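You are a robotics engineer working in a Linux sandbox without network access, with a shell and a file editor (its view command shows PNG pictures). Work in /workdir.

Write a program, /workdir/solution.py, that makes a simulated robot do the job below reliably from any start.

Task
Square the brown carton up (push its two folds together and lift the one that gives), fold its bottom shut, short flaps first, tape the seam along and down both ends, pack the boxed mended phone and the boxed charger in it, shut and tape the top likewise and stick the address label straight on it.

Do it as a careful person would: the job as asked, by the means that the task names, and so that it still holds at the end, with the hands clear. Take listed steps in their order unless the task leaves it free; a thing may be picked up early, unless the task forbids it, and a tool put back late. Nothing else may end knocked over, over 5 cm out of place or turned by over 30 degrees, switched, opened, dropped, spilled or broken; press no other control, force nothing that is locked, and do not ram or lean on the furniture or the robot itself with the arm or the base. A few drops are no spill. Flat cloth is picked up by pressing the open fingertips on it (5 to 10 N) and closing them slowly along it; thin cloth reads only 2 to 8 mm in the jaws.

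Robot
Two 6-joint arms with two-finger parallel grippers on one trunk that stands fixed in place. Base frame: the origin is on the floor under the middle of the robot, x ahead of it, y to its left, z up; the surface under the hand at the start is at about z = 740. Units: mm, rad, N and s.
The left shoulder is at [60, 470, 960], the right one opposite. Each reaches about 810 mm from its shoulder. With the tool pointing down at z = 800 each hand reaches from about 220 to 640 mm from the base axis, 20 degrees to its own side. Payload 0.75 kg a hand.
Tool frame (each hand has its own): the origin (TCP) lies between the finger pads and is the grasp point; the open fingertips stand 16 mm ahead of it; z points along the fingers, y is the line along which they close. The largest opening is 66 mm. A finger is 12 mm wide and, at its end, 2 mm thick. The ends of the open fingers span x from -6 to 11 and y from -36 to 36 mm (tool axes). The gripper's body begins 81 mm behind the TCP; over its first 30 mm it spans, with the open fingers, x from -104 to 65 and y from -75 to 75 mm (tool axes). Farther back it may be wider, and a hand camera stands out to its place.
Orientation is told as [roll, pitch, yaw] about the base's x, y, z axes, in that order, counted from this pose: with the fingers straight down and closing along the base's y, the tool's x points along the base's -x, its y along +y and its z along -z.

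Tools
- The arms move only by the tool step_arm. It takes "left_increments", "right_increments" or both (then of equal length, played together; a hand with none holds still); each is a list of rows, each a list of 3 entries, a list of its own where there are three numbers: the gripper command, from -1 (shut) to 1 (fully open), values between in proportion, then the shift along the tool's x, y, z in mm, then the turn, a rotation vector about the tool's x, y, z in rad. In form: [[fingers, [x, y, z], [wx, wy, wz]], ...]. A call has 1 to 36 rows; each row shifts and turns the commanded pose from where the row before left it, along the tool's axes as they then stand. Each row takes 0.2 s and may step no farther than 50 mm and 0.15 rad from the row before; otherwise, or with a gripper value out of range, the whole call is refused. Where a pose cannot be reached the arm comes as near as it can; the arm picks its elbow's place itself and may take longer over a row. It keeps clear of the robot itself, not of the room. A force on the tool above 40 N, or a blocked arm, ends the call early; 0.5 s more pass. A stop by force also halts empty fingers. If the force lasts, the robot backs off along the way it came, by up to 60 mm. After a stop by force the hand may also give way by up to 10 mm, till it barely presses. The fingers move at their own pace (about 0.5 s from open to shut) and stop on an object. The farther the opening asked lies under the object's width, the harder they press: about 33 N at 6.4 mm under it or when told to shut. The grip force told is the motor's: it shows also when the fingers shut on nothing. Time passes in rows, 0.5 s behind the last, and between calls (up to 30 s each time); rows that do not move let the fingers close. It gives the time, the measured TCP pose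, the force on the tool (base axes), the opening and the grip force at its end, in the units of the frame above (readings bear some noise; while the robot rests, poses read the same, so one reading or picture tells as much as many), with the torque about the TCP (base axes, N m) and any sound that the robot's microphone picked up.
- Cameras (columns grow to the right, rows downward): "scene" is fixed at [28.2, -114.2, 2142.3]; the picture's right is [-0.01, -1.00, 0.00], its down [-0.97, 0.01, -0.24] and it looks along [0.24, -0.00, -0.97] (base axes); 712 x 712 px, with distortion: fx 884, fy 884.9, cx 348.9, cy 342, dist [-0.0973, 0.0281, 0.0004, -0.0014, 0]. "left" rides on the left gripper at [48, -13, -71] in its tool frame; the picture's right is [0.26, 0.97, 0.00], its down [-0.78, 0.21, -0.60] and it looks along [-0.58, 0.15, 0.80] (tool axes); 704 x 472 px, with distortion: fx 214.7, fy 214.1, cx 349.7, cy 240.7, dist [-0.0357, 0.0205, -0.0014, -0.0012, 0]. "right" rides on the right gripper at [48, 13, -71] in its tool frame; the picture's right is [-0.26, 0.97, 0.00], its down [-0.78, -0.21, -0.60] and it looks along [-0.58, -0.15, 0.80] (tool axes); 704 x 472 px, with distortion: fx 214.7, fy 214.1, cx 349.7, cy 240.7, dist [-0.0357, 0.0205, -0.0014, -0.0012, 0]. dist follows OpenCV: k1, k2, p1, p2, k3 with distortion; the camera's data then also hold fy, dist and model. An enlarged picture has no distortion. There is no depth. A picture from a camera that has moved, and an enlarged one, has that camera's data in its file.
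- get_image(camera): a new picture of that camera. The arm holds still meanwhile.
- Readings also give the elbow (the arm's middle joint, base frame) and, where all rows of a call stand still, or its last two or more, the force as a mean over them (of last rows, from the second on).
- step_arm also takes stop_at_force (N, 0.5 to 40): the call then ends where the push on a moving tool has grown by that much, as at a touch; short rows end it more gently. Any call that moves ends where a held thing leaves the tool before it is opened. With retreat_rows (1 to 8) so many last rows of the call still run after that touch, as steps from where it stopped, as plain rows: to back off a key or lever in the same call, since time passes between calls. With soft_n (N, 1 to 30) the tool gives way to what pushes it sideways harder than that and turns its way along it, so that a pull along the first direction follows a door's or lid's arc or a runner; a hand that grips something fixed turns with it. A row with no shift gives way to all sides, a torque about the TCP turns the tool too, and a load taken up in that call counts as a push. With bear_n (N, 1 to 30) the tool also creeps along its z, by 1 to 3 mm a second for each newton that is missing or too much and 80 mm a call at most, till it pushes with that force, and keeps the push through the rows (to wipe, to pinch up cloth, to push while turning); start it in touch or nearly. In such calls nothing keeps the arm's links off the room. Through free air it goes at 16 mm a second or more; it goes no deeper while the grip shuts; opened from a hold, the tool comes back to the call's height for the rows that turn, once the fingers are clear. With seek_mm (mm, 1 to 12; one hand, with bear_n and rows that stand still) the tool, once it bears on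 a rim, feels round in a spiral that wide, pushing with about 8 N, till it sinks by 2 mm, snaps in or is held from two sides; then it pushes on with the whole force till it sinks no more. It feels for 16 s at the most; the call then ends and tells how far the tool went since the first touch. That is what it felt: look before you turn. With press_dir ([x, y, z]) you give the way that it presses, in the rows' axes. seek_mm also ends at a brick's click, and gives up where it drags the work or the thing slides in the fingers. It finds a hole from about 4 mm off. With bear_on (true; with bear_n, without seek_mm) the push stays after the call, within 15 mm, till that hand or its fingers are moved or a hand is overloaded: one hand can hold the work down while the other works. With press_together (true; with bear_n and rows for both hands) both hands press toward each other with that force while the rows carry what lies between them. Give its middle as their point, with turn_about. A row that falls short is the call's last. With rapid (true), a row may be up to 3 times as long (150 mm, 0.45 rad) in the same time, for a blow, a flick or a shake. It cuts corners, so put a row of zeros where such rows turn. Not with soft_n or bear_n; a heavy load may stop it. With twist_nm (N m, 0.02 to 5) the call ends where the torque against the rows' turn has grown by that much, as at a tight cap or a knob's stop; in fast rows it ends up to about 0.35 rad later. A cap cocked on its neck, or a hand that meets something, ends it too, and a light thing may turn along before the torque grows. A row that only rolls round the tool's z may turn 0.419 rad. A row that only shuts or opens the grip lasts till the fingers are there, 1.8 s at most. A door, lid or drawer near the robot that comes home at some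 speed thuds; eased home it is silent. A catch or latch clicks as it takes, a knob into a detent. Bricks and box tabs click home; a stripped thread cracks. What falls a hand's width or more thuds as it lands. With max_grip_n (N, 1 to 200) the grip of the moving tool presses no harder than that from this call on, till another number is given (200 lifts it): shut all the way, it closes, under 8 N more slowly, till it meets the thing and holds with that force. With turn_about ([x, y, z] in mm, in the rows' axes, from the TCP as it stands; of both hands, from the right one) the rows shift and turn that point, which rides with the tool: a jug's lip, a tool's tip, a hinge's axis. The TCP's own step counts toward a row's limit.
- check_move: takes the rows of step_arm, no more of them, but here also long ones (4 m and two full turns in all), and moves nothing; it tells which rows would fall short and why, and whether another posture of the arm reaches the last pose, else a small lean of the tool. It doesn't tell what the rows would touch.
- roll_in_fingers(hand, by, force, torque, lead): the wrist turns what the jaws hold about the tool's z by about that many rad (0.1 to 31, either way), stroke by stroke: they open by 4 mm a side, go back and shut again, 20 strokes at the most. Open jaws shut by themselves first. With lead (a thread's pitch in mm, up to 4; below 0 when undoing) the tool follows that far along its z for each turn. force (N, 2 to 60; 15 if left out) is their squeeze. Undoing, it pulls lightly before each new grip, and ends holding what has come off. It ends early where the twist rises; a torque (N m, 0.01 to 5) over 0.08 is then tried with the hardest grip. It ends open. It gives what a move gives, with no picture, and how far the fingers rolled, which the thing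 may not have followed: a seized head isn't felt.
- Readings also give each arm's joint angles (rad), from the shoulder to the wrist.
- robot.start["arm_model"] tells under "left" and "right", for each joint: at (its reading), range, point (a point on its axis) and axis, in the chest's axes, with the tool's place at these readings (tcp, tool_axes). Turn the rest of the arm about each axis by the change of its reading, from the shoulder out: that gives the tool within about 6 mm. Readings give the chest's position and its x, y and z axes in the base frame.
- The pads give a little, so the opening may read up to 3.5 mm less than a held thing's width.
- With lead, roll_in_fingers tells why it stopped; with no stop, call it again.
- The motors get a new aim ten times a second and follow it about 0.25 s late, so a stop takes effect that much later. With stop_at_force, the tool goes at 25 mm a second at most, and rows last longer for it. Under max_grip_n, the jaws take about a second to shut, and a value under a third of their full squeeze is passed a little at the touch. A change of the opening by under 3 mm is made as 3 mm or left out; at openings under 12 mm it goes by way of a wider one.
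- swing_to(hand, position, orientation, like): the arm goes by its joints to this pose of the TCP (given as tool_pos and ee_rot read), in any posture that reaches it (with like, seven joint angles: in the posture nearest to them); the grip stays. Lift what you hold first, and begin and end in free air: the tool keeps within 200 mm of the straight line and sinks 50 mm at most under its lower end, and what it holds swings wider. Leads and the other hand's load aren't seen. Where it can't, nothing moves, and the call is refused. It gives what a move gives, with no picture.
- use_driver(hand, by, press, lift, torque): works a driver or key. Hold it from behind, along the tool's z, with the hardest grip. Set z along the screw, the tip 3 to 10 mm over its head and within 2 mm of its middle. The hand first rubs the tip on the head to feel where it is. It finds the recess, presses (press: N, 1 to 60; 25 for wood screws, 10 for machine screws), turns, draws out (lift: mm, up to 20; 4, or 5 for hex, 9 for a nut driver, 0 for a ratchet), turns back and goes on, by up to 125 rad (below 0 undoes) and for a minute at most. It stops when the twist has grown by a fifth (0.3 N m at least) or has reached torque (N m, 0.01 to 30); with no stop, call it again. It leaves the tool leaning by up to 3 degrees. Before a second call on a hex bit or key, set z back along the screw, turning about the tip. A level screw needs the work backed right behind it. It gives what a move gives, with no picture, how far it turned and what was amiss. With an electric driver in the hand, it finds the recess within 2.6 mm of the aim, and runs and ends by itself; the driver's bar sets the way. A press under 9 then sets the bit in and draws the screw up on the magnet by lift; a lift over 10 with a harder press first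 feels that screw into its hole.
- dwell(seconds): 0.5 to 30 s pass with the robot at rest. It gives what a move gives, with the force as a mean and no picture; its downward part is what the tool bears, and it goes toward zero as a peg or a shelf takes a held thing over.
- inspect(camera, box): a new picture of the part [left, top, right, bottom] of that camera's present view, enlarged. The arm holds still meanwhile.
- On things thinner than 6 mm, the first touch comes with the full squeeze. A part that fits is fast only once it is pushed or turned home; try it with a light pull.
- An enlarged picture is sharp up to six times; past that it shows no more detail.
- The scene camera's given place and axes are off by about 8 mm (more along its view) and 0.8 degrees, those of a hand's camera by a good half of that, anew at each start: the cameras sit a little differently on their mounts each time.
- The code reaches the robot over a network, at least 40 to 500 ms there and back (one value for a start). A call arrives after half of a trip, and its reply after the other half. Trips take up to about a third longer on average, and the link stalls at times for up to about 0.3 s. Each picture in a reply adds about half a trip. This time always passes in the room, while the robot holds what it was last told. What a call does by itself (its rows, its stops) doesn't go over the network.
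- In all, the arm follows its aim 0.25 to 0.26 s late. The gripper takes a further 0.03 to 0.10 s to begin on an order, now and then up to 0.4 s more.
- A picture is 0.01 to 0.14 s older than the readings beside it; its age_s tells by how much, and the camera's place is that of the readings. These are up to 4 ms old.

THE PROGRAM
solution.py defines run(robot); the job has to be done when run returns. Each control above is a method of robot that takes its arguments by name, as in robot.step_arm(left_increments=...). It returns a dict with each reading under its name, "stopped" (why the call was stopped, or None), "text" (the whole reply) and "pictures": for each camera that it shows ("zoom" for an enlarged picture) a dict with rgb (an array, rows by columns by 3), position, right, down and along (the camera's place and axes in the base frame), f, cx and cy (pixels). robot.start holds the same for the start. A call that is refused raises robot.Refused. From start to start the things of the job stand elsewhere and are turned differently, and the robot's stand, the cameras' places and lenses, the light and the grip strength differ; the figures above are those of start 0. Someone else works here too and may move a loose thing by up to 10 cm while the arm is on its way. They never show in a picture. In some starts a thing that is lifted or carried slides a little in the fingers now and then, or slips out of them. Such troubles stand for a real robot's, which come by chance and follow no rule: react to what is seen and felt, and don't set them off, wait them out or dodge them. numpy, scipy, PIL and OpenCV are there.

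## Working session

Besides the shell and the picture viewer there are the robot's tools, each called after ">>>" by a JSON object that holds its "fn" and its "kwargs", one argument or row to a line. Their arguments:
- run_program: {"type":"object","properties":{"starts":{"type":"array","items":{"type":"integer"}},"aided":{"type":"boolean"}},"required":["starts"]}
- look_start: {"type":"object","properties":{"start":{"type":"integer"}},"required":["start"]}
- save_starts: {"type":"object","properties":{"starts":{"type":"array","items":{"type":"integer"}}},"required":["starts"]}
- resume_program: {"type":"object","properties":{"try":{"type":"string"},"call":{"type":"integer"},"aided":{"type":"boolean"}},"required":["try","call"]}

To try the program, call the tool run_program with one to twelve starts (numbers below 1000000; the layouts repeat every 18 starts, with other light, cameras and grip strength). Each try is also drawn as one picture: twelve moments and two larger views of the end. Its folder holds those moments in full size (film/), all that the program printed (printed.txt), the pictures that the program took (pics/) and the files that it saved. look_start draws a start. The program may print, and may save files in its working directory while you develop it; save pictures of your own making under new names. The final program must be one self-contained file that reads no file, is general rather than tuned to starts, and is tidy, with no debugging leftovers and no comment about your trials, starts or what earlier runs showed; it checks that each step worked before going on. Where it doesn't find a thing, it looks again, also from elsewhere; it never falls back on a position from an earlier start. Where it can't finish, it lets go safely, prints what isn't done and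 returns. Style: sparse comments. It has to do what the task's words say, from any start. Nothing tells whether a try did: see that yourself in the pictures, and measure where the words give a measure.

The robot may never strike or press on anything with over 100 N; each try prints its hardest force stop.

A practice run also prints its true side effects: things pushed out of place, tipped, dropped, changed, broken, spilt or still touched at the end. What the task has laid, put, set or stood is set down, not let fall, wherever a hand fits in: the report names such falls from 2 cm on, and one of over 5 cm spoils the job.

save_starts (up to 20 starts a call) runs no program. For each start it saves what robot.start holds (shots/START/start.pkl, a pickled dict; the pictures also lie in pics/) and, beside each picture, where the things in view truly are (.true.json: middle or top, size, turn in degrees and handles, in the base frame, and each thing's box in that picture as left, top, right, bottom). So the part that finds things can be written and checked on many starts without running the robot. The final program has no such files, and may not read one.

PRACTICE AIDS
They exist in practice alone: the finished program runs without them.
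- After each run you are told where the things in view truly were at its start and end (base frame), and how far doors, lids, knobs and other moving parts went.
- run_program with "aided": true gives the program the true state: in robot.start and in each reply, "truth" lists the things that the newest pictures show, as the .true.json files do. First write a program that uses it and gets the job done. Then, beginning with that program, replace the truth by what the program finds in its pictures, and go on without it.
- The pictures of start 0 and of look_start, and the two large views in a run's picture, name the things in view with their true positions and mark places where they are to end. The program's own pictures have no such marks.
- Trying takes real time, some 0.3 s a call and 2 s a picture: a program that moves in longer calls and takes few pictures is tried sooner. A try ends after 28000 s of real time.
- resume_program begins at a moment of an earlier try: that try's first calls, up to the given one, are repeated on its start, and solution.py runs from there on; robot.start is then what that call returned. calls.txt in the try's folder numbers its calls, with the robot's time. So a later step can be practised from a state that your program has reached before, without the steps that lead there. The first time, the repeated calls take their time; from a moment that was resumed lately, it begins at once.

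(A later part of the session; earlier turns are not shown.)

```bash
cd /workdir && cat src/c_things.py src/d_plan.py
```

```text
# ------------------------------------------------------------------ things

CARD, FLAP, FLAT_TOP, FLAT_ANGLE = 3.6, 75.5, 12.6, 2
HALF_LONG, HALF_WIDE, HALF_HIGH = 110.0, 75.0, 50.5
RIM_UPRIGHT = TABLE + 2 * HALF_HIGH + 1.5
RIM_ON_FLAPS = TABLE + 2 * HALF_HIGH + FLAP
FLOOR = TABLE + 8
ITEMS = {'charger': vec(85, 50, 30), 'phone': vec(140, 45, 50)}
LABEL, LABEL_HEIGHT, FEEDER_BOXES = vec(115, 76.5), 75.0, ('feeder', 'label')

# The gun's axes: from the handle's end towards the head, towards the roll, and off the side plate.
ROLLER, ROLL, GRASP = vec(295, -33.5, 0), vec(190, 26, 0), vec(112, 0, 0)
PLATE = np.c_[[(301, -28), (294, -38), (250, -28), (116, -16), (116, 39), (221, 39), (301, -28)], [-28] * 7]
GUN_WEIGHT, GUN_BOXES = 4.3, ('gun', 'roll')
# How it can lie (on its plate, overturned, on edge roll down or up), the height of its roll and a red spot on it.
GUN_RESTS = [(np.eye(3), 29, ROLL), (turn(Y, -4) @ turn(X, 180), 29, X * 65),
             (turn(Y, -20) @ turn(X, -90), 54.5, X * 65), (turn(Y, -7) @ turn(X, 90), 59.5, X * 65)]

Frame = namedtuple('Frame', 'p R')
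SQUARE_HOLD = Frame(-DOWN @ GRASP, DOWN)


class Placed:
    """A carton's place on the table: u runs along its long walls, v across them."""

    @property
    def u(self):
        return heading(self.az)

    @property
    def v(self):
        return heading(self.az + 90)

    def at(self, along, aside=0, up=0):
        return vec(self.x, self.y, self.level + up) + self.u * along + self.v * aside

    def towards(self, goal, t):
        x, y, az = (1 - t) * vec(*self[:3]) + t * vec(*goal[:3])
        return self._replace(x=x, y=y, az=az)

    def off(self, other):
        return max(np.hypot(self.x - other.x, self.y - other.y), 2 * abs(wrap(self.az - other.az, 180)))


class Lying(Placed, namedtuple('Lying', 'x y az angle')):
    """On the long wall whose middle is at x, y; the walls' angle is 2 when flat and 90 when square."""
    level = TABLE

    def facing(self, _):
        return self

    def fold(self, angle):
        c, s = cos_sin(angle)
        return self.at(HALF_LONG + 2 * HALF_WIDE * c, 0, 2 * HALF_WIDE * s)

    def hull(self):
        c, s = np.multiply(cos_sin(self.angle), HALF_WIDE)
        return Box(self.at(c, 0, s + 2), turn(Z, self.az), vec(HALF_LONG + abs(c) + CARD * s / HALF_WIDE, HALF_HIGH + FLAP, s + CARD))


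class Standing(Placed, namedtuple('Standing', 'x y az level shorts longs skew', defaults=((0, 0), (0, 0), 0))):
    """On end, with the rim at level; the upper flaps' angles (-u, +u and -v, +v) are 0 upright and 90 shut."""

    def facing(self, az):
        """The same carton, with u taken the way that lies nearer to az."""
        order = 1 if abs(wrap(self.az - az)) <= 90 else -1
        return self._replace(az=az + wrap(self.az - az, 180), shorts=self.shorts[::order], longs=self.longs[::order])

    def hull(self):
        top = self.level + max(CARD, FLAP * cos_sin(min(self.shorts + self.longs, key=abs))[0] + 2)
        splay = max(0, -FLAP * cos_sin(min(self.longs))[1])
        return flat_box(self.x, self.y, self.az, 2 * (HALF_LONG + CARD), 2 * (HALF_WIDE + CARD + splay), top)


def on_edge(gun):
    return abs(gun.R[2, 2]) < 0.5


def gun_boxes(gun):
    return {'gun': Box(gun.p + gun.R @ vec(153.5, -15, 0), gun.R, vec(153.5, 31, 29)),
            'roll': Box(gun.p + gun.R @ ROLL, gun.R, vec(48, 53, 29))}


def gun_balls(held=SQUARE_HOLD):
    roll = [(*ROLL + heading(a) * 36 + Z * z, 21) for a in range(0, 360, 45) for z in (-13, 13)]
    head = [(s, t, z, 18) for s, t in ((262, -8), (293, -30)) for z in (-14, 14)]
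    balls = np.array([(s, 0, 0, 16) for s in (10, 35, 60, 85)] + roll + head, float)
    return np.c_[held.p + balls[:, :3] @ held.R.T, balls[:, 3]]


def box_balls(held, half):
    radius = half[1:].max()
    return np.array([(*held.p + held.R[:, 0] * s, radius * 1.2) for s in np.linspace(-1, 1, 5) * (half[0] - radius / 2)])


def feeder_boxes(label):
    return {'feeder': flat_box(*(label.p + label.R[:, 0] * 26)[:2], azimuth(label.R[:, 0]), 118, 120, label.p[2]),
            'label': Box(label.p - Z * 2, label.R, vec(*LABEL / 2 - 4, 2))}


def outline(box, spacing=30):
    """Points along a box's edges, as balls without a radius."""
    points = []
    for k in range(3):
        t = np.linspace(-1, 1, int(2 * box.half[k] / spacing) + 2)
        points += [np.roll(np.c_[t, np.full((len(t), 2), corner)], k, 1) for corner in product((-1, 1), repeat=2)]
    points = box.centre + np.vstack(points) * box.half @ box.R.T
    return np.c_[points, np.zeros(len(points))]


# -------------------------------------------------------------- hand poses

def held_pose(origin, axes, held, grip=None, push=ZERO):
    """The hand's pose that gives a held thing this place and these axes."""
    R = axes @ held.R.T
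    return Pose(origin - R @ held.p, R, grip, push)


def drag_poses(flat, grasp, height=0, force=0):
    """Both hands' fingertips on the flat carton; grasp tells how the left hand leans and is turned."""
    az, tilt, mount = grasp
    return (tip(flat.at(-80, 0, 9 + height), hand(lean(heading(az), tilt), heading(az), X * mount), -1.0, -Z * force),
            tip(flat.at(170, 0, FLAT_TOP + height), hand(lean(Y, 12), Y, X), -1.0, -Z * force))


def fold_poses(flat, angle, squeeze, left_lean, right_lean, mount):
    """The left fingertip on the table behind one fold, a right finger's pad against the other."""
    u = flat.u
    R = hand(lean(-u, right_lean), u, flat.v)
    pad = flat.fold(angle) + Z * np.interp(angle, (22, 60), (5, -1)) - u * (0.6 * squeeze - 2)
    return (tip(flat.at(0.4 * squeeze - HALF_LONG - 2), hand(lean(u, left_lean), u, flat.v * mount), -1.0),
            tip(pad + R[:, 1] * 33, R, 1.0))


# Walls' angle, how much closer than the folds the hands are sent, and the hands' leans.
RAISING = [(7, 28, 28, 12), (14, 28, 28, 14), (22, 24, 28, 16), (30, 20, 28, 16), (40, 14, 28, 16),
           (50, 10, 30, 16), (60, 7, 33, 15), (70, 6, 38, 14), (80, 5, 42, 13), (88, 5, 45, 12)]


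def top_pose(flat, angle, press, tilt=-20, grip=-0.6):
    """The right fingertips on the upper long wall."""
    R, gap = hand(lean(flat.u, tilt), flat.u, flat.v), 33 * (grip + 1)
    height = 2 * CARD - press + max(0, gap * R[2, 1])
    return tip(flat.fold(angle) - flat.u * 67 + Z * height - R[:, 1] * gap / 2, R, grip)


def clamp_poses(middle, axis, half, gap, back, closing, tilt):
    """Both hands' fingertips against two opposite walls; the left hand pushes along the axis."""
    c, s = cos_sin(tilt)
    return tuple(tip(middle - d * (half + CARD + gap + 6 * abs(s)), hand(d * c - back[0] * s, closing, back[1]), 0.3)
                 for d in (axis, -axis))


def carrying(pose, keys, hover, leave):
    """A way for both hands, with the carton's hull: hover, close in, clamp, carry, let go and leave."""
    (angle, height, t), (last_angle, last_height, last_t) = keys[0], keys[-1]
    return zip(*[pose(angle, height + rise, t, gap) for rise, gap in (hover, (0, hover[1]), (0, 10))],
               *[pose(*key, -6) for key in keys],
               *[pose(last_angle, last_height + rise, last_t, gap) for rise, gap in ((0, 10), leave)])


def carried(start, goal, t, height):
    x, y = (1 - t) * start[:2] + t * vec(goal.x, goal.y)
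    return vec(x, y, TABLE + height)


def standing_way(tube, goal):
    """The tube, clamped by its end walls and tipped so that its bottom comes up."""
    def pose(angle, height, t, gap):
        R = turn(Z, tube.az + t * (goal.az - tube.az)) @ turn(X, -angle)
        middle = carried(tube.at(HALF_WIDE * cos_sin(tube.angle)[0]), goal, t, height)
        back = R @ unit(Z - Y)
        return (clamp_poses(middle + R @ vec(0, -15, 25), R[:, 0], HALF_LONG, gap, (back, back), R @ (Y + Z), 10),
                Box(middle, R, vec(HALF_LONG + CARD, HALF_HIGH + FLAP, HALF_WIDE + CARD)))
    return carrying(pose, [(0, 78.6, 0), (0, 100, 0), (15, 135, 0.1), (30, 155, 0.3), (45, 165, 0.5), (60, 165, 0.7),
                           (75, 160, 0.9), (90, 140, 1), (90, 126, 1)], (40, 30), (30, 40))


def flipping_way(carton, goal):
    """The carton, clamped by its long walls and rolled over."""
    def pose(angle, height, t, gap):
        R = turn(Z, carton.az + t * (goal.az - carton.az)) @ turn(Y, -angle)
        middle, up = carried(carton.at(0), goal, t, height), R[:, 2]
        return (clamp_poses(middle - up * 5, -R[:, 1], HALF_WIDE, gap, (up, -up), R[:, 0], 12 - 24 * angle / 180),
                Box(middle - up * 36, R, vec(HALF_LONG + CARD, HALF_WIDE + CARD, 90)))
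    return carrying(pose, [(0, 126, 0), (0, 150, 0), (0, 195, 0), (15, 200, 0.1), (30, 200, 0.2), (45, 200, 0.3), (90, 190, 0.6),
                           (135, 165, 0.9), (160, 125, 1), (180, 69, 1), (180, 54, 1)], (40, 20), (40, 25))


def shifting_way(carton, goal):
    """The carton, clamped high on two walls and set down elsewhere."""
    def pose(_, height, t, gap):
        now = carton.towards(goal, t)
        axis, half = (now.u, HALF_LONG) if goal.az < -45 else (-now.v, HALF_WIDE)
        return clamp_poses(now.at(0, 0, height - 20), axis, half, gap, (Z, Z), across(axis), 12), now.hull()
    return carrying(pose, [(0, 0, 0), (0, 12, 0), (0, 12, 1), (0, 0, 1)], (40, 25), (40, 25))


def short_poses(carton, angle, radius=40, off=0):
    c, s = cos_sin(angle)
    tilt = np.interp(angle, [0, 90, 120, 150, 170], [32, 18, 12, 2, 0])
    return tuple(tip(carton.at(0, 20, -CARD) + out * HALF_LONG + (Z * c - out * s) * radius + (out * c + Z * s) * (4 + off),
                     hand(lean(-out, tilt) + carton.v * 0.18, carton.u, carton.v), -1.0) for out in (-carton.u, carton.u))


def long_poses(carton, angle, radius=46, off=0):
    c, s = cos_sin(angle)
    return tuple(tip(carton.at(0) + out * HALF_WIDE + (Z * c - out * s) * radius + (out * c + Z * s) * (5 + off),
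                     hand(lean(-out, 42), carton.v, carton.u), -1.0) for out in (carton.v, -carton.v))


def splay_poses(carton, aside, up, tilt):
    return tuple(tip(carton.at(0, 0, up) + out * aside, hand(lean(-out, tilt), carton.u, out), 0.3)
                 for out in (carton.v, -carton.v))


SPLAYING = [(60, 120, 25), (44, 90, 25), (44, 52, 25), (62, 52, 22), (89, 53, 12), (107, 45, 8), (118, 35, 8),
            (107, 45, 8), (89, 53, 12), (70, 95, 25)]


def swivel_pose(carton, goal, flap, mount, t, height=0, grip=-1.0, along=0):
    """A long flap (0: -v, 1: +v) pinched to drag the carton round to the goal: hand pose and its hull."""
    now = carton.towards(goal, t)
    out = now.v * (2 * flap - 1)
    c, s = cos_sin(carton.longs[flap])
    up = Z * c - out * s
    point = now.at(along) + out * (HALF_WIDE + CARD / 2) + up * (50 + height)
    return tip(point, hand(-up, out, across(out) * mount), grip), now.hull()


def item_grasp(item, way_round, tilt):
    """From above across the item's width: the hand's pose, and the item's place in that hand."""
    axes = turn(Z, azimuth(item.R[:, 0]) + way_round)
    pose = tip(item.centre + axes @ vec(10, 0, item.half[2] - 16), axes @ hand(lean(X, tilt), Y, X), 1.0)
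    return pose, Frame(pose.R.T @ (item.centre - pose.p), pose.R.T @ axes)


def item_pose(centre, axes, held):
    """The hand's pose for a held item; the fingers stay level even if it sits askew between them."""
    return held_pose(centre, axes @ spin(0, -np.arctan(held.R[1, 2] / held.R[1, 1])), held)


def hold_pose(carton, height=0, force=0, aside=False):
    """Two left fingertips on the long flaps: astride the seam, or beside it to let the roller by."""
    d = heading(carton.az + (-85 if aside else -42))
    point = carton.at(-20, 54, 7 + height) if aside else carton.at(-45, 0, 7 + height)
    return tip(point, hand(lean(d, 45), across(d), Z), 1.0, -(Z + carton.u * 0.15 * aside) * force)


# The gun's roll, pitch and yaw, and its roller's shift.
ROLLING = [(0, 0, 0), (0, 6, 0), (15, 14, 0), (30, 20, -4), (45, 24, -8), (55, 26, -12), (62, 28, -16), (65, 30, -20, -20, 10, 35)]
LIFTING = ROLLING + [(80, 50, -25, -70, 60, 100), (90, 75, -25, -110, 130, 170)]
LOWERING = [(80, 32, -22, -40, 40, 70)] + ROLLING[::-1]


def lift_way(gun, keys=LIFTING, held=SQUARE_HOLD):
    """Rolls the gun on its head, since it would swing in the fingers if it were held flat in the air."""
    way = []
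    for roll, pitch, yaw, *shift in keys:
        axes = gun.R @ turn(Z, yaw) @ turn(Y, pitch) @ turn(X, roll)
        low = 29 * abs(axes[2, 2]) + 12 * norm(axes[2, :2])
        roller = vec(*(gun.p + gun.R @ ROLLER)[:2], TABLE + low) + vec(*shift or ZERO)
        way.append(held_pose(roller - axes @ ROLLER, axes, held))
    return way


def dangle_pose(gun, along, mount, tilt=0, pitch=0, shift=ZERO):
    """The fingers from above on the handle, which turns between them as the gun is raised on its head."""
    s, (cos, sin) = unit(gun.R[:, 0] * (1, 1, 0)), cos_sin(pitch)
    return Pose(gun.p + gun.R[:, 0] * along + (s * (1 - cos) + Z * sin) * 262 + shift, hand(lean(s, tilt), across(s), s * mount))


def homing_way(gun, home, mount, tilt, detour):
    """The hand stays upright: it lifts the handle until the gun hangs, turns it, and lays it on its plate at home."""
    out = (dangle_pose(gun, 55, mount).p - SHOULDER['right']) * (1, 1, 0)
    inwards = out * min(0, 460 / norm(out) - 1)
    up = [dangle_pose(gun, 55, mount, tilt * (1 - t), 0, (Z * 300 + inwards * t) * t) for t in np.linspace(0, 1, 4)]
    short = max(0, norm((home.p + home.R[:, 0] * 320 - SHOULDER['right'])[:2]) - 470)
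    down = [dangle_pose(home, 37, mount * np.sign(gun.R[2, 2]), tilt, pitch, home.R[:, 0] * (pitch / 4 - short * (pitch > 12)) + Z * rise)
            for pitch, tilt, rise in ((90, 0, 35), (90, 14, 25), (78, 14, 0), (60, 6, 0), (45, 0, 0), (30, 0, 0), (15, 0, 0), (10, 0, 0), (0, 0, 0))]
    angle = wrap(azimuth(down[0].R[:, 1]) - azimuth(up[-1].R[:, 1]))
    angle -= 360 * detour * np.sign(angle)
    return up + [Pose(up[-1].p * (1 - t) + down[0].p * t, turn(Z, angle * t) @ up[-1].R) for t in np.arange(1, 6) / 6] + down


def tipping_way(gun, side, tilt, mount):
    """The handle of a gun that stands on edge, rolled to that side until the gun will fall."""
    pose, pivot = dangle_pose(gun, 45, mount, tilt, 0, Z * 10), vec(*(gun.p + side * 27)[:2], TABLE)
    rolls = {angle: turn(np.cross(Z, side), angle) for angle in (0, 13, 26, 38)}
    return [Pose(pivot + R @ (pose.p - pivot) + Z * angle / 4, R @ pose.R) for angle, R in rolls.items()]


def nudging_way(side, point, shift, tilt, mount):
    """A shut fingertip comes down on a point, drags it by shift and leaves upwards."""
    out = heading(azimuth(point - SHOULDER[side]))
    R = hand(lean(out, tilt), out, across(out) * mount)
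    return [tip(point + offset, R, -1.0, -Z * force)
            for offset, force in ((Z * 75, 0), (Z * 7, 0), (ZERO, 10), (shift, 10), (shift, 0), (shift + Z * 70, 0))]


def roller_pose(carton, held, along, up, tilt, wring=0, push=ZERO, yaw=0):
    """The roller on the seam's line, with the gun hanging in the seam's plane; the hand is wrung on beyond that."""
< truncated lines 305-306 >
...Z, yaw) @ np.c_[s, np.cross(-carton.v, s), -carton.v]
    pose = held_pose(carton.at(along, 0, up) - axes @ ROLLER, axes, held, -1.0, push)
    return pose._replace(R=turn(axes[:, 2], wring) @ pose.R)


TAPING = [(138, -25, 0), (138, -52, 0), (124, -52, 0, -20), (124, 24, 0), (30, 16, 3), (-50, 16, 16), (-108, 17, 22), (-122, 17, 45),
          (-133, 3, 62), (-134, -16, 63), (-124, -48, 56, 15), (-125, -49, 38, 15), (-142, -40, 40), (-150, 40, 55), (-100, 80, 55)]


def label_pose(centre, long_axis, skew, depth, height, pitch, grip=None):
    """The fingers one above the other at the label's free end, and turned by skew against it."""
    d = turn(Z, skew) @ long_axis
    R = turn(across(long_axis), pitch) @ hand(d, Z, across(d))
    return tip(centre - long_axis * (LABEL[0] / 2 - 15) + d * (depth - 15) + Z * height, R, grip)


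def dab_pose(carton, along, aside, height, force=0):
    return tip(carton.at(along, aside, 8 + height), hand(lean(carton.v, 25), carton.u, Z), -0.2, -Z * force)


# ---------------------------------------------------------------- planning

Layout = namedtuple('Layout', 'flat items gun label boxes front clutter')
Spots = namedtuple('Spots', 'flat stood bottom taped flipped pack top')
SPLAYED, SHUT, LABEL_ASIDE, LABEL_SKEWS = (-20, -20), (90, 90), 28, (0, -10, -20)
ALL_GRASPS = [(way_round, tilt) for tilt in (12, 25, 38) for way_round in (0, 180)]
PLAIN_GRASPS = ALL_GRASPS[:2]
PREFERRED = Spots(Lying(365, -120, -90, 2), Standing(380, -110, -90, RIM_ON_FLAPS), Standing(375, -150, 2, RIM_ON_FLAPS),
                  Standing(375, -150, 2, RIM_ON_FLAPS, SHUT, SHUT), Standing(380, -110, 0, RIM_UPRIGHT),
                  Standing(340, 0, -90, RIM_UPRIGHT, longs=SPLAYED), Standing(385, -150, 1, RIM_UPRIGHT))


def shortfall(value, wanted, unit_):
    return (np.maximum(wanted - value, 0) / unit_) ** 2


class Planner:
    """Chooses where on the table each stage is done, so that the hands reach it and keep off things."""

    def __init__(self, rig, layout):
        self.arm, self.layout = rig.arm, layout
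        self.boxes = dict(layout.boxes, platform=PLATFORM, **gun_boxes(layout.gun))
        self.swept, self.room = [], None

    def way(self, side, way, load=None, skip=(), more=(), room=20):
        """The cost of a hand's way: little room in the joints, or little room to things."""
        arm = self.arm[side]
        q = max(arm.along(way), key=lambda q: joint_margin(q).min())
        balls = arm.balls(q, way[0].grip, load).reshape(-1, 4)
        self.swept.append(balls)
        boxes = [box for name, box in self.boxes.items() if name not in skip] + list(more)
        return shortfall(joint_margin(q).min(), 0.25, 0.08) + shortfall(gaps_to(boxes, balls), room, 8).sum()

    def ways(self, pairs):
        return sum(self.way(side, way) for side, way in zip(SIDES, zip(*pairs)))

    def bodies(self, hulls):
        balls = np.vstack([outline(hull) for hull in hulls])
        self.swept.append(balls)
        return shortfall(gaps_to(self.boxes.values(), balls), 20, 6).sum()

    def rests(self, carton, overhang):
        near = outline(carton.hull(), 999)[:, 0].min()
        return self.bodies([carton.hull()]) + shortfall(near, self.layout.front - overhang, 8)

    def choose(self, options, cost, liking=0.3):
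        """The cheapest option, with a liking for the early ones, and its cost."""
        mark = len(self.swept)
        best = options[np.argmin([cost(option) + liking * k for k, option in enumerate(options)])]
        del self.swept[mark:]
        return best, cost(best)

    def drag_grasp(self, flat, goal):
        return self.choose([(az, tilt, mount) for tilt, az, mount in product((33, 20, 45), (-70, -50, -90, -20, 0), (1, -1))],
                           lambda grasp: self.ways([drag_poses(flat.towards(goal, t), grasp) for t in (0, 0.5, 1)]), 0.05)

    def fold_mount(self, flat):
        return self.choose((1, -1), lambda mount: self.ways([fold_poses(flat, *k, mount) for k in [(2, -20, 28, 12)] + RAISING[3::3]]))

    def swivel_mount(self, side, carton, goal, flap):
        return self.choose((1, -1), lambda mount: self.way(side, [swivel_pose(carton, goal, flap, mount, t, 60 * (t in (0, 1)))[0]
                                                                  for t in np.linspace(0, 1, 5)]))

    def label_skew(self, carton):
        label, place = self.layout.label, carton.at(0, LABEL_ASIDE, CARD)
        costs = [self.way('left', [label_pose(label.p, label.R[:, 0], skew, *k, 0) for k in ((-30, 50, 30), (15, 0, 15))], skip=FEEDER_BOXES)
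                 + self.way('left', [label_pose(place, carton.u, skew, *k, 24, -0.6) for k in ((15, 70), (15, 5), (-30, 30))])
                 + abs(skew) / 40 for skew in LABEL_SKEWS]
        return LABEL_SKEWS[np.argmin(costs)], min(costs)

    def squaring(self, flat):
        slide = [self.layout.flat.towards(flat, t) for t in (0.5, 1)]
        return (self.fold_mount(flat)[1] + self.rests(flat, 35) + self.bodies([k.hull() for k in slide]) / 4
                + self.way('right', [top_pose(flat, 100, 10, 12, 1), top_pose(flat, 100, 10, 12), top_pose(flat, 131, 8)]))

    def standing(self, flat, stood):
        poses, hulls = standing_way(flat._replace(angle=90), stood)
        return self.ways(poses) + self.bodies(hulls[3:-2:2])

    def shorts(self, carton):
        return self.ways([short_poses(carton, *k) for k in ((0, 60, 35), (0, -12, 20), (90,), (170,))]) + self.rests(carton, 10)

    def swivel(self, side, carton, goal, flap):
        hulls = [swivel_pose(carton, goal, flap, 1, t)[1] for t in np.linspace(0, 1, 7)[1:-1]]
        near = min(outline(hull, 999)[:, 0].min() for hull in hulls)
        return self.swivel_mount(side, carton, goal, flap)[1] + self.bodies(hulls) + shortfall(near, self.layout.front - 40, 8)

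    def sealing(self, carton):
        way = [roller_pose(carton, SQUARE_HOLD, *k, yaw=-1) for k in TAPING]
        stretch = max(norm((pose.p - SHOULDER['right'])[:2]) for pose in way)
        return (self.ways([long_poses(carton, *k) for k in ((-20, 55, 45), (0, -12, 20), (90,))]) + self.rests(carton, 30)
                + self.way('left', [hold_pose(carton, 58), hold_pose(carton), hold_pose(carton, aside=True)])
                + self.way('right', way, gun_balls(), skip=GUN_BOXES) + shortfall(-stretch, -585, 7))

    def flipping(self, taped, flipped):
        poses, hulls = flipping_way(taped, flipped)
        return (self.ways(poses) + self.bodies(hulls[3:-2:2]) + self.rests(flipped._replace(longs=SPLAYED), 10)
                + self.ways([splay_poses(flipped, *k) for k in SPLAYING[::3]]))

    def packing(self, carton):
        way = [item_grasp(Box(carton.at(*k), turn(Z, carton.az + 90), ITEMS['phone'] / 2), *PLAIN_GRASPS[0])[0]
               for k in ((-18, 0, 115), (38, 0, -70))]
        return (self.shorts(carton) + self.way('left', way, skip=ITEMS)
                + sum(self.grasp(name, self.boxes[name], [carton.hull()])[1] for name in ITEMS if name in self.boxes))

    def labelling(self, carton):
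        return self.sealing(carton) + self.label_skew(carton)[1] + self.way('right', [dab_pose(carton, a, LABEL_ASIDE, 40) for a in (-40, 40)])

    def packed(self, stage):
        """A stage's cost when the items no longer lie on the table."""
        def cost(*spots):
            boxes, self.boxes = self.boxes, {name: box for name, box in self.boxes.items() if name not in ITEMS}
            total, self.boxes = stage(*spots), boxes
            return total
        return cost

    def stages(self):
        """Each stage's cost, with the spots that it depends on."""
        return [(self.squaring, 0), (self.standing, 0, 1), (self.shorts, 1), (lambda a, b: self.swivel('right', a, b, 0), 1, 2),
                (self.sealing, 2), (lambda a, b: a.off(b) / 20, 2, 3), (self.flipping, 3, 4),
                (lambda a, b: self.swivel('left', a._replace(longs=SPLAYED), b.facing(90), 1), 4, 5),
                (self.packing, 5), (self.packed(lambda a, b: self.swivel('left', a.facing(90), b, 1)), 5, 6),
                (self.packed(self.labelling), 6)]

    def improve(self, spots, steps, span):
        spots, known = list(spots), {}

        def cost(k, spot):
            trial = spots[:k] + [spot] + spots[k + 1:]
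            total = (spot.off(PREFERRED[k]) / 100) ** 2 + ((spot.az - PREFERRED[k].az) / 15) ** 2
            for i, (stage, *needs) in enumerate(self.stages()):
                if k in needs:
                    key = (i, *[trial[n] for n in needs])
                    if key not in known:
                        known[key] = stage(*key[1:])
                    total += known[key]
            self.swept.clear()
            return total

        for step, k in product(steps, range(len(spots))):
            spot, offsets = spots[k], np.arange(-span, span + 1) * step
            spot = min([spot._replace(x=spot.x + dx, y=spot.y + dy) for dx in (0, step, -step) for dy in offsets], key=lambda s: cost(k, s))
            spots[k] = min([spot._replace(az=spot.az + d) for d in (0, 2.5, -2.5)], key=lambda s: cost(k, s))
        return Spots(*spots)

    def grasp(self, name, item, more, options=PLAIN_GRASPS):
        def cost(option):
            pose = item_grasp(item, *option)[0]
            return (self.way('left', [moved(pose, Z * 70), pose], skip=[name], more=more, room=10)
                    + 0.5 * (1 + pose.R[:, 0] @ heading(-20)))
        return self.choose(options, cost)

    def pulling(self, name, item, hull):
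        """A fingertip's way that drags the item to where the fingers have room to take it."""
        others = [box for other, box in self.boxes.items() if other != name] + [hull]

        def way(shift):
            top = item.centre + Z * item.half[2] - unit(shift) * 6
            return self.choose([nudging_way('left', top, shift, *k) for k in product((15, 0, 28), (1, -1))],
                               lambda way: self.way('left', way, skip=[name], more=[hull], room=10))

        def cost(shift):
            midway, place = (item._replace(centre=item.centre + shift * t) for t in (0.5, 1))
            gaps = np.r_[gaps_to(others, outline(midway, 15)), gaps_to(others, outline(place, 15)) - 8, gaps_to([place], self.layout.clutter) + 8]
            return way(shift)[1] + shortfall(gaps, 0, 4).sum() + self.grasp(name, place, [hull])[1]
        return way(self.choose([heading(az) * far for far in (25, 45, 70) for az in range(0, 360, 30)], cost, 0.02)[0])[0]

    def parking(self, name, item, carton):
        """Where an item is out of the work's way; where it lies, if that will do."""
        others = [box for other, box in self.boxes.items() if other != name]
        if gaps_to([item], self.room)[0] > 12 and self.grasp(name, item, [carton.hull()])[1] < 3:
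            return item
        best = np.inf, None
        places = [item._replace(centre=vec(x, y, item.centre[2]), R=turn(Z, az))
                  for x, y, az in product(range(210, 560, 15), range(60, 480, 15), (0, -30, -60, -90, 30, 60))]
        for place in sorted(places, key=lambda place: norm(place.centre - item.centre)):
            cost = norm(place.centre - item.centre) / 100
            if cost > best[0]:
                break
            needs = [place._replace(half=half) for half in (place.half + 7, vec(25, 50, place.half[2]))]
            if gaps_to(needs, self.layout.clutter).min() > 2:
                cost += shortfall(gaps_to(others, np.vstack([outline(box, 15) for box in needs])), 15, 6).sum()
                if cost < best[0]:
                    cost += shortfall(gaps_to([place], self.room)[0], 20, 12)
                if cost < best[0]:
                    best = min(best, (cost + self.grasp(name, place, [carton.hull()])[1], place), key=lambda k: k[0])
        if best[1] is None:
            raise Failed(f'no room to set the {name} aside')
        return best[1]

    def gun_way(self, way, hull, load=None):
        strain = max(self.arm['right'].strain(q).max() for q in self.arm['right'].along(way))
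        return self.way('right', way, load, GUN_BOXES, [hull], 10) + shortfall(-strain, -12, 0.3)

    def gun_room(self, balls, hull):
        return shortfall(gaps_to([hull] + [box for name, box in self.boxes.items() if name not in GUN_BOXES], balls), 0, 8).sum()

    def liftable(self, gun, hull):
        costs = [self.gun_way(lift_way(place), hull, gun_balls()) for place in (gun, self.layout.gun)]
        return gun.R[2, 2] > 0.5 and costs[0] < costs[1] + 3

    def homing(self, gun, hull):
        def cost(way):
            hanging = np.array([(*pose.p - Z * down, radius) for pose in way[3:10] for down, radius in ((150, 75), (240, 40))])
            return self.gun_way(way, hull) + self.gun_room(hanging, hull) / 3
        return self.choose([homing_way(gun, self.layout.gun, mount, tilt, detour)
                            for tilt, detour, mount in product((0, 20, -20), (0, 1), (1, -1))], cost, 0.1)

    def tipping(self, gun, hull):
        """The hand's way that tips the gun off its edge, onto its plate if there is room for that."""
        def way(side):
            return self.choose([tipping_way(gun, side, *k) for k in product((20, 35, 5), (1, -1))], lambda way: self.gun_way(way, hull))

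        def cost(side):
            return way(side)[1] + self.gun_room(gun_balls(gun) * (1, 1, 0, 1) + (*Z * (TABLE + 29) + side * 75, 0), hull)
        return way(self.choose([-gun.R[:, 2], gun.R[:, 2]], cost, 1)[0])

    def leading(self, gun, hull):
        return (self.tipping if on_edge(gun) else self.homing)(gun, hull)

    def dragging(self, gun, hull):
        """A fingertip's way that drags the gun to where its handle can be taken."""
        top = gun.p + gun.R @ ROLL + Z * (54 if on_edge(gun) else 28)

        def way(shift):
            return self.choose([nudging_way('right', top, shift, *k) for k in product((15, 25, 38), (1, -1))],
                               lambda way: self.gun_way(way, hull))

        def cost(shift):
            swept = np.vstack([gun_balls(gun._replace(p=gun.p + shift * t)) for t in (0.33, 0.67, 1)])
            return way(shift)[1] + self.gun_room(swept, hull) + self.leading(gun._replace(p=gun.p + shift), hull)[1]
        return way(self.choose([heading(az) * far for far in (80, 160, 240, 320) for az in range(0, 360, 30)], cost, 0.03)[0])[0]

    def arrange(self):
        """The carton's spots, and the items' places meanwhile."""
        spots = self.improve(self.improve(PREFERRED, (40, 40), 4), (20, 20, 10), 1)
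        for stage, *needs in self.stages()[:9]:
            stage(*[spots[n] for n in needs])
        room = np.vstack(self.swept)
        self.room = room[room[:, 2] - room[:, 3] < TABLE + 80]
        for name in ('phone', 'charger'):
            self.boxes[name] = self.parking(name, self.layout.items[name], spots.pack)
        spots = self.improve(spots, (10, 10, 10), 1)
        return spots, {name: self.boxes.pop(name) for name in ITEMS}
```

```bash
cd /workdir && sed -n 1,330p src/g_job.py
```

```text
# --------------------------------------------------------------------- job

TRIES = 6


class Job:
    """The steps. Each one looks first and checks last, so that it can be tried again."""

    def __init__(self, robot):
        self.rig = Rig(robot)
        self.left, self.right = self.rig.arm.values()
        self.sight = Sight(self.rig)
        self.held_gun = self.held_item = self.held_label = self.grasp = self.sealed = None
        self.charger_end = 1

    def steps(self):
        return [('find the things', self.survey),
                ('make room', self.clear_away),
                ('square the carton up', self.square_up),
                ('stand it bottom up', self.stand_up),
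                ('fold the short bottom flaps', lambda: self.fold_shorts(self.spots.stood)),
                ('turn it for taping', lambda: self.swivel('right', 0, self.spots.bottom, 90)),
                ('fold the long bottom flaps', lambda: self.fold_longs(self.spots.bottom)),
                ('tape the bottom', lambda: self.tape(self.spots.bottom)),
                ('put the tape gun back', lambda: self.restore_gun(self.at_home)),
                ('turn it over', self.turn_over),
                ('spread the top flaps', self.spread),
                ('turn it for packing', lambda: self.swivel('left', 1, self.spots.pack.facing(90), 90)),
                ('pack the charger', lambda: self.pack('charger')),
                ('pack the phone', lambda: self.pack('phone')),
                ('fold the short top flaps', lambda: self.fold_shorts(self.spots.pack)),
                ('turn it for taping', lambda: self.swivel('left', 1, self.spots.top, -90)),
                ('fold the long top flaps', lambda: self.fold_longs(self.spots.top)),
                ('tape the top', lambda: self.tape(self.spots.top)),
                ('stick the label on', self.label),
                ('put the tape gun back', lambda: self.restore_gun(self.at_home))]

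    def attempt(self, step):
        for tries_left in range(TRIES)[::-1]:
            try:
                return step()
            except Failed as reason:
                print('Trying again:' if tries_left else 'Giving up:', reason)
                self.withdraw()
                if not tries_left:
                    raise

    def withdraw(self):
        """Backs off, puts down what is held and parks the arms."""
        for side, arm in self.rig.arm.items():
            if np.allclose(arm.q_aim, PARK[side]):
                continue
            with suppress(Failed):
                if arm.load is not None and arm.gap < 10 and not self.held_label:
                    self.released(side)
                if arm.load is None and arm.gap > 2 and arm.aim.grip == -1:
                    self.rig.fingers(side, min(1.0, (arm.gap + 25) / 33 - 1))
                self.rig.go(side, moved(arm.aim, -arm.aim.R[:, 2] * 30 * (arm.load is None) + Z * 10), moved(arm.aim, Z * 80), step=12)
        for _ in range(2):
            with suppress(Failed):
                if self.held_gun:
                    self.rig.park('left')
                    self.return_gun()
                if self.held_item:
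                    self.set_down(self.places[self.held_item[0]])
                return self.rig.park()

    def released(self, side):
        self.rig.arm[side].empty()
        if side == 'right':
            self.held_gun = None
        else:
            self.held_item = self.held_label = None

    def note(self, carton):
        self.carton, self.rig.hull = carton, carton.hull()
        return carton

    def look(self, **expected):
        """The carton as it is seen with both arms out of the way."""
        self.note(self.carton._replace(**expected))
        self.rig.park()
        return self.note(self.sight.carton(self.carton))

    def survey(self):
        layout = self.sight.survey()
        self.planner = Planner(self.rig, layout)
        self.spots, self.places = self.planner.arrange()
        self.rig.boxes = self.planner.boxes
        self.rig.boxes.update(layout.items)
        self.gun, self.gun_home, self.feeder = layout.gun, layout.gun, layout.label
        self.note(layout.flat)

    # ------------------------------------------------------------ the items

    def find(self, name):
        self.rig.park()
        self.rig.boxes[name] = self.sight.item(name, self.rig.boxes[name])
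        return self.rig.boxes[name]

    def nudge(self, side, name, way):
        self.rig.enter(side, way)
        self.sight.confirm(name, side)
        self.rig.go(side, *way[1:], step=10)

    def fetch(self, name, item):
        """Takes an item from the table, after dragging it clear if the fingers have no room."""
        for _ in range(2):
            if self.planner.grasp(name, item, [self.rig.hull], ALL_GRASPS)[1] > 3:
                self.nudge('left', name, self.planner.pulling(name, item, self.rig.hull))
                item = self.find(name)
        self.pick(name, item, [self.rig.hull])

    def pick(self, name, item, around, hover=70, lift=30):
        rig = self.rig
        rig.boxes[name] = item
        self.grasp = self.planner.grasp(name, item, around, ALL_GRASPS)[0]
        at, held = item_grasp(item, *self.grasp)
        rig.enter('left', [moved(at, Z * hover), at])
        self.sight.confirm(name, 'left')
        rig.go('left', at, step=12)
        width = rig.fingers('left', -1.0, 25) + 1
        half = min(item.half, item.half[[0, 2, 1]], key=lambda half: abs(2 * half[1] - width))  # the grip tells its face
        if abs(2 * half[1] - width) > 5:
            raise Failed(f'the {name} was not gripped')
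        rig.boxes[name], held = item._replace(half=half), held._replace(p=held.p + at.R[2] * (half - item.half)[2])
        self.held_item, self.left.load = (name, held), box_balls(held, half)
        rig.go('left', moved(self.left.aim, Z * lift), step=10)
        self.check_grip()

    def check_grip(self):
        if self.left.gap < 20:
            name = self.held_item[0]
            self.released('left')
            raise Failed(f'the {name} slipped out')

    def measure_item(self):
        self.check_grip()
        name, held = self.held_item
        half = self.rig.boxes[name].half
        held = self.sight.held_item(held, half)
        self.held_item, self.left.load = (name, held), box_balls(held, half)
        return held

    def set_down(self, place):
        rig, (name, held) = self.rig, self.held_item
        way_round = self.planner.grasp(name, place, [rig.hull], [(k, self.grasp[1]) for k in (0, 180)])[0][0]
        half = rig.boxes[name].half
        centre, axes, _ = rig.boxes[name] = Box(vec(*place.centre[:2], TABLE + half[2]), place.R @ turn(Z, way_round), half)
        rig.enter('left', [item_pose(centre + Z * height, axes, held) for height in (45, 0)])
        held = self.measure_item()
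        rig.go('left', item_pose(centre + Z * 15, axes, held), item_pose(centre, axes, held), step=8)
        rig.fingers('left', 1.0)
        self.released('left')
        rig.go('left', moved(self.left.aim, Z * 70))

    def clear_away(self):
        """Sets aside the items that lie where the work is done."""
        for name in ('phone', 'charger'):
            item, place = self.find(name), self.places[name]
            if norm(item.centre - place.centre) < 15:
                continue
            if any(gaps_to([self.rig.boxes[other]], outline(place, 10))[0] < 15 for other in ITEMS if other != name):
                place = self.places[name] = self.planner.parking(name, item, self.spots.pack)
            if place is not item:
                self.fetch(name, item)
                self.set_down(place)
                if norm(self.find(name).centre - place.centre) > 15:
                    raise Failed(f'the {name} is not where it was put')

    def lower_in(self, carton, middle, along, fall, tilt):
        """Lowers the held item between the flaps, and takes it to its place above the floor."""
        rig, aside = self.rig, 1
        height = FLOOR + rig.boxes[self.held_item[0]].half[2] - carton.level

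        def pose(along, up, tilt=0):
            return item_pose(carton.at(along, aside, height + up), turn(carton.v, -tilt) @ turn(Z, carton.az + 90), self.held_item[1])

        rig.enter('left', [pose(middle, 190), pose(along, fall, tilt)])
        self.measure_item()
        rig.go('left', pose(middle, 185), step=12)
        for _ in range(3):
            rig.go('left', pose(middle, 120), step=12)
            self.measure_item()
            rig.go('left', pose(middle, 112), pose(middle, 76), step=10)
            slope = (self.left.R @ self.measure_item().R)[2, 0]
            if abs(slope) < 0.1:
                break
            aside -= 4 * np.sign(slope)  # the higher end has caught on the rim
        else:
            rig.go('left', pose(middle, 185), step=12)
            raise Failed('the item catches on the rim')
        rig.go('left', pose(middle, fall + 12), pose(along, fall, tilt), step=10)
        way_out = pose(along, fall + 25, tilt), pose(middle, 150), pose(middle, 185)
        rig.fingers('left', 0.85)
        self.released('left')
        rig.go('left', *way_out, step=12)

    def misfit(self, name, item, carton):
        """Whether the item is not in the carton, or lies where the phone has to go."""
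        if item is None or name == 'phone':
            return item is None
        self.charger_end = np.sign((item.centre - carton.at(0)) @ carton.u)
        return (self.charger_end * (outline(item)[:, :3] - carton.at(0)) @ carton.u).min() < 3

    def pack(self, name):
        rig, carton = self.rig, self.settle(self.spots.pack, 35)
        item = self.sight.inside(name, carton)
        if self.misfit(name, item, carton):
            if item:
                self.pick(name, item, standing_shape(carton).boxes, 170, 170)
            else:
                self.fetch(name, self.find(name))
            if self.grasp[1] > 12:
                self.set_down(self.places[name])
                raise Failed(f'the {name} had to be fetched nearer first')
            middle = -18 * self.charger_end
            self.lower_in(carton, *((middle, middle, 2, 0) if name == 'phone' else (-18, 38, 12, 6)))
            carton = self.look()
            if self.misfit(name, self.sight.inside(name, carton), carton):
                raise Failed(f'the {name} is not in its place in the carton')
        rig.boxes.pop(name, None)

    # ----------------------------------------------------------- the carton

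    def slide(self, flat, goal):
        rig, grasp = self.rig, self.planner.drag_grasp(flat, goal)[0]
        way = [drag_poses(flat.towards(goal, t), grasp, 0, 7) for t in np.linspace(0, 1, 4)]
        hover = 40 + 2 * flat.hull().half[2]
        rig.enter_both([drag_poses(flat, grasp, hover)] + way)
        self.sight.confirm('carton')
        self.note(goal)
        rig.both(drag_poses(flat, grasp, 8), way[0], step=15)
        rig.both(*way, step=10)
        rig.both(drag_poses(goal, grasp), drag_poses(goal, grasp, hover), step=15)

    def settle(self, spot, tolerance):
        """The carton as it is seen, after it has been brought to its spot if it was off it."""
        for _ in range(3):
            carton = self.note(self.look().facing(spot.az))
            if carton.off(spot) < tolerance or isinstance(carton, Lying) and carton.angle > 50:
                return carton
            if isinstance(carton, Lying):
                self.slide(carton, spot)
            else:
                self.carry(next(shifting_way(carton, spot)), carton.towards(spot, 1))
            tolerance += 6
        raise Failed('the carton could not be brought to its place')

    def feel_heights(self, poses):
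        """Rests both hands on known levels, and puts the arms' heights right by them."""
        rig = self.rig
        for _ in range(3):
            rig.both([moved(pose, Z * 25) for pose in poses], [moved(pose, Z * 8) for pose in poses])
            rig.both([Pose(pose.p - Z * 5, pose.R, pose.grip, -Z * 3) for pose in poses], step=3)
            errors = [(pose.p - arm.p + (pose.R - arm.R) @ vec(0, -33 * (pose.grip > 0), TIP))[2]
                      for pose, arm in zip(poses, rig.arm.values())]
            rig.both([moved(pose, Z * 20) for pose in poses])
            for arm, error in zip(rig.arm.values(), errors):
                arm.shift += Z * error  # in place: the hand's camera shares it
            if max(errors) < 3:
                return
        raise Failed('the table is not where it was expected')

    def raise_walls(self, flat):
        rig, mount = self.rig, self.planner.fold_mount(flat)[0]
        rest = [k for k in RAISING if k[0] > flat.angle + 2]

        def poses(*k):
            return fold_poses(flat, *k, mount)

        left, right = apart = poses(flat.angle, -20, 28, 12)
        rig.enter_both([(moved(left, Z * 70), moved(right, Z * 60)), apart] + [poses(*k) for k in rest[::3]])
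        self.sight.confirm('carton')
        if flat.angle == FLAT_ANGLE:
            self.feel_heights((left, moved(right, Z * 2.4 - flat.u * 185)))
        rig.both((moved(left, Z * 20), moved(right, Z * 20)))
        rig.both(apart, poses(flat.angle, -4, 28, 12), step=6)
        squeeze = np.interp(flat.angle, *np.transpose(RAISING)[:2])
        rig.both(poses(flat.angle, squeeze, 28, 12), step=4)
        rig.both(*[poses(*k) for k in rest], step=8)
        rig.go('right', *[top_pose(flat, 88, *k, 1.0) for k in ((13, -6), (9, 0), (8, 5), (8, 12))], step=4, twist=0.04)
        error = 9 - self.right.lag()[2]
        if error > 2.5:
            self.right.shift += Z * error
            rig.go('right', self.right.aim)
            if self.right.lag()[2] < 3.5:
                self.right.shift -= Z * error
                raise Failed('the walls did not rise')
        rig.go('left', moved(self.left.aim, Z * 10 - flat.u * 10), moved(self.left.aim, Z * 100 - flat.u * 60),
               moved(self.left.aim, Z * 170 - flat.u * 140))
        rig.go('right', top_pose(flat, 100, 10, 12, 1.0), step=6)
        rig.go('right', *[top_pose(flat, 100, 10, 12, grip) for grip in np.linspace(0.8, -0.6, 8)], step=2)
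        rig.go('right', top_pose(flat, 100, 10, 0), top_pose(flat, 100, 10), twist=0.05)

    def lean_walls(self, flat, start, end):
        """Bends the walls past square and holds them there, since the folds spring back."""
        rig = self.rig
        rig.go('right', *[top_pose(flat, angle, 8) for angle in np.linspace(start, end, 10)], step=8)
        rig.dwell(25)
        rig.go('right', *[top_pose(flat, angle, 3) for angle in np.linspace(end, 100, 6)], step=8)
        rig.go('right', top_pose(flat, 92, 0), top_pose(flat, 88, -15), step=5)
        rig.go('right', moved(self.right.aim, Z * 60))

    def square_up(self):
        flat = self.settle(self.spots.flat, 12)
        if flat.angle < self.planner.layout.flat.angle + 2.5:
            flat = flat._replace(angle=FLAT_ANGLE)
        if flat.angle < 84:
            self.raise_walls(flat)
            self.lean_walls(flat, 100, 131)
        if not 84 <= self.look(angle=90).angle < 102:
            raise Failed('the carton is not square')

    def carry(self, way, outcome):
        rig = self.rig
        rig.enter_both(way)
        self.sight.confirm('carton')
        self.note(outcome)
        rig.both(*way[1:3], step=20)
        rig.both(way[3], step=5)
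        rig.both(*way[4:-3], step=15, twist=0.08)
        rig.both(*way[-3:-1], step=5)
        rig.both(way[-1], step=12)

    def stand_up(self):
        tube = self.look()
        if isinstance(tube, Lying):
```

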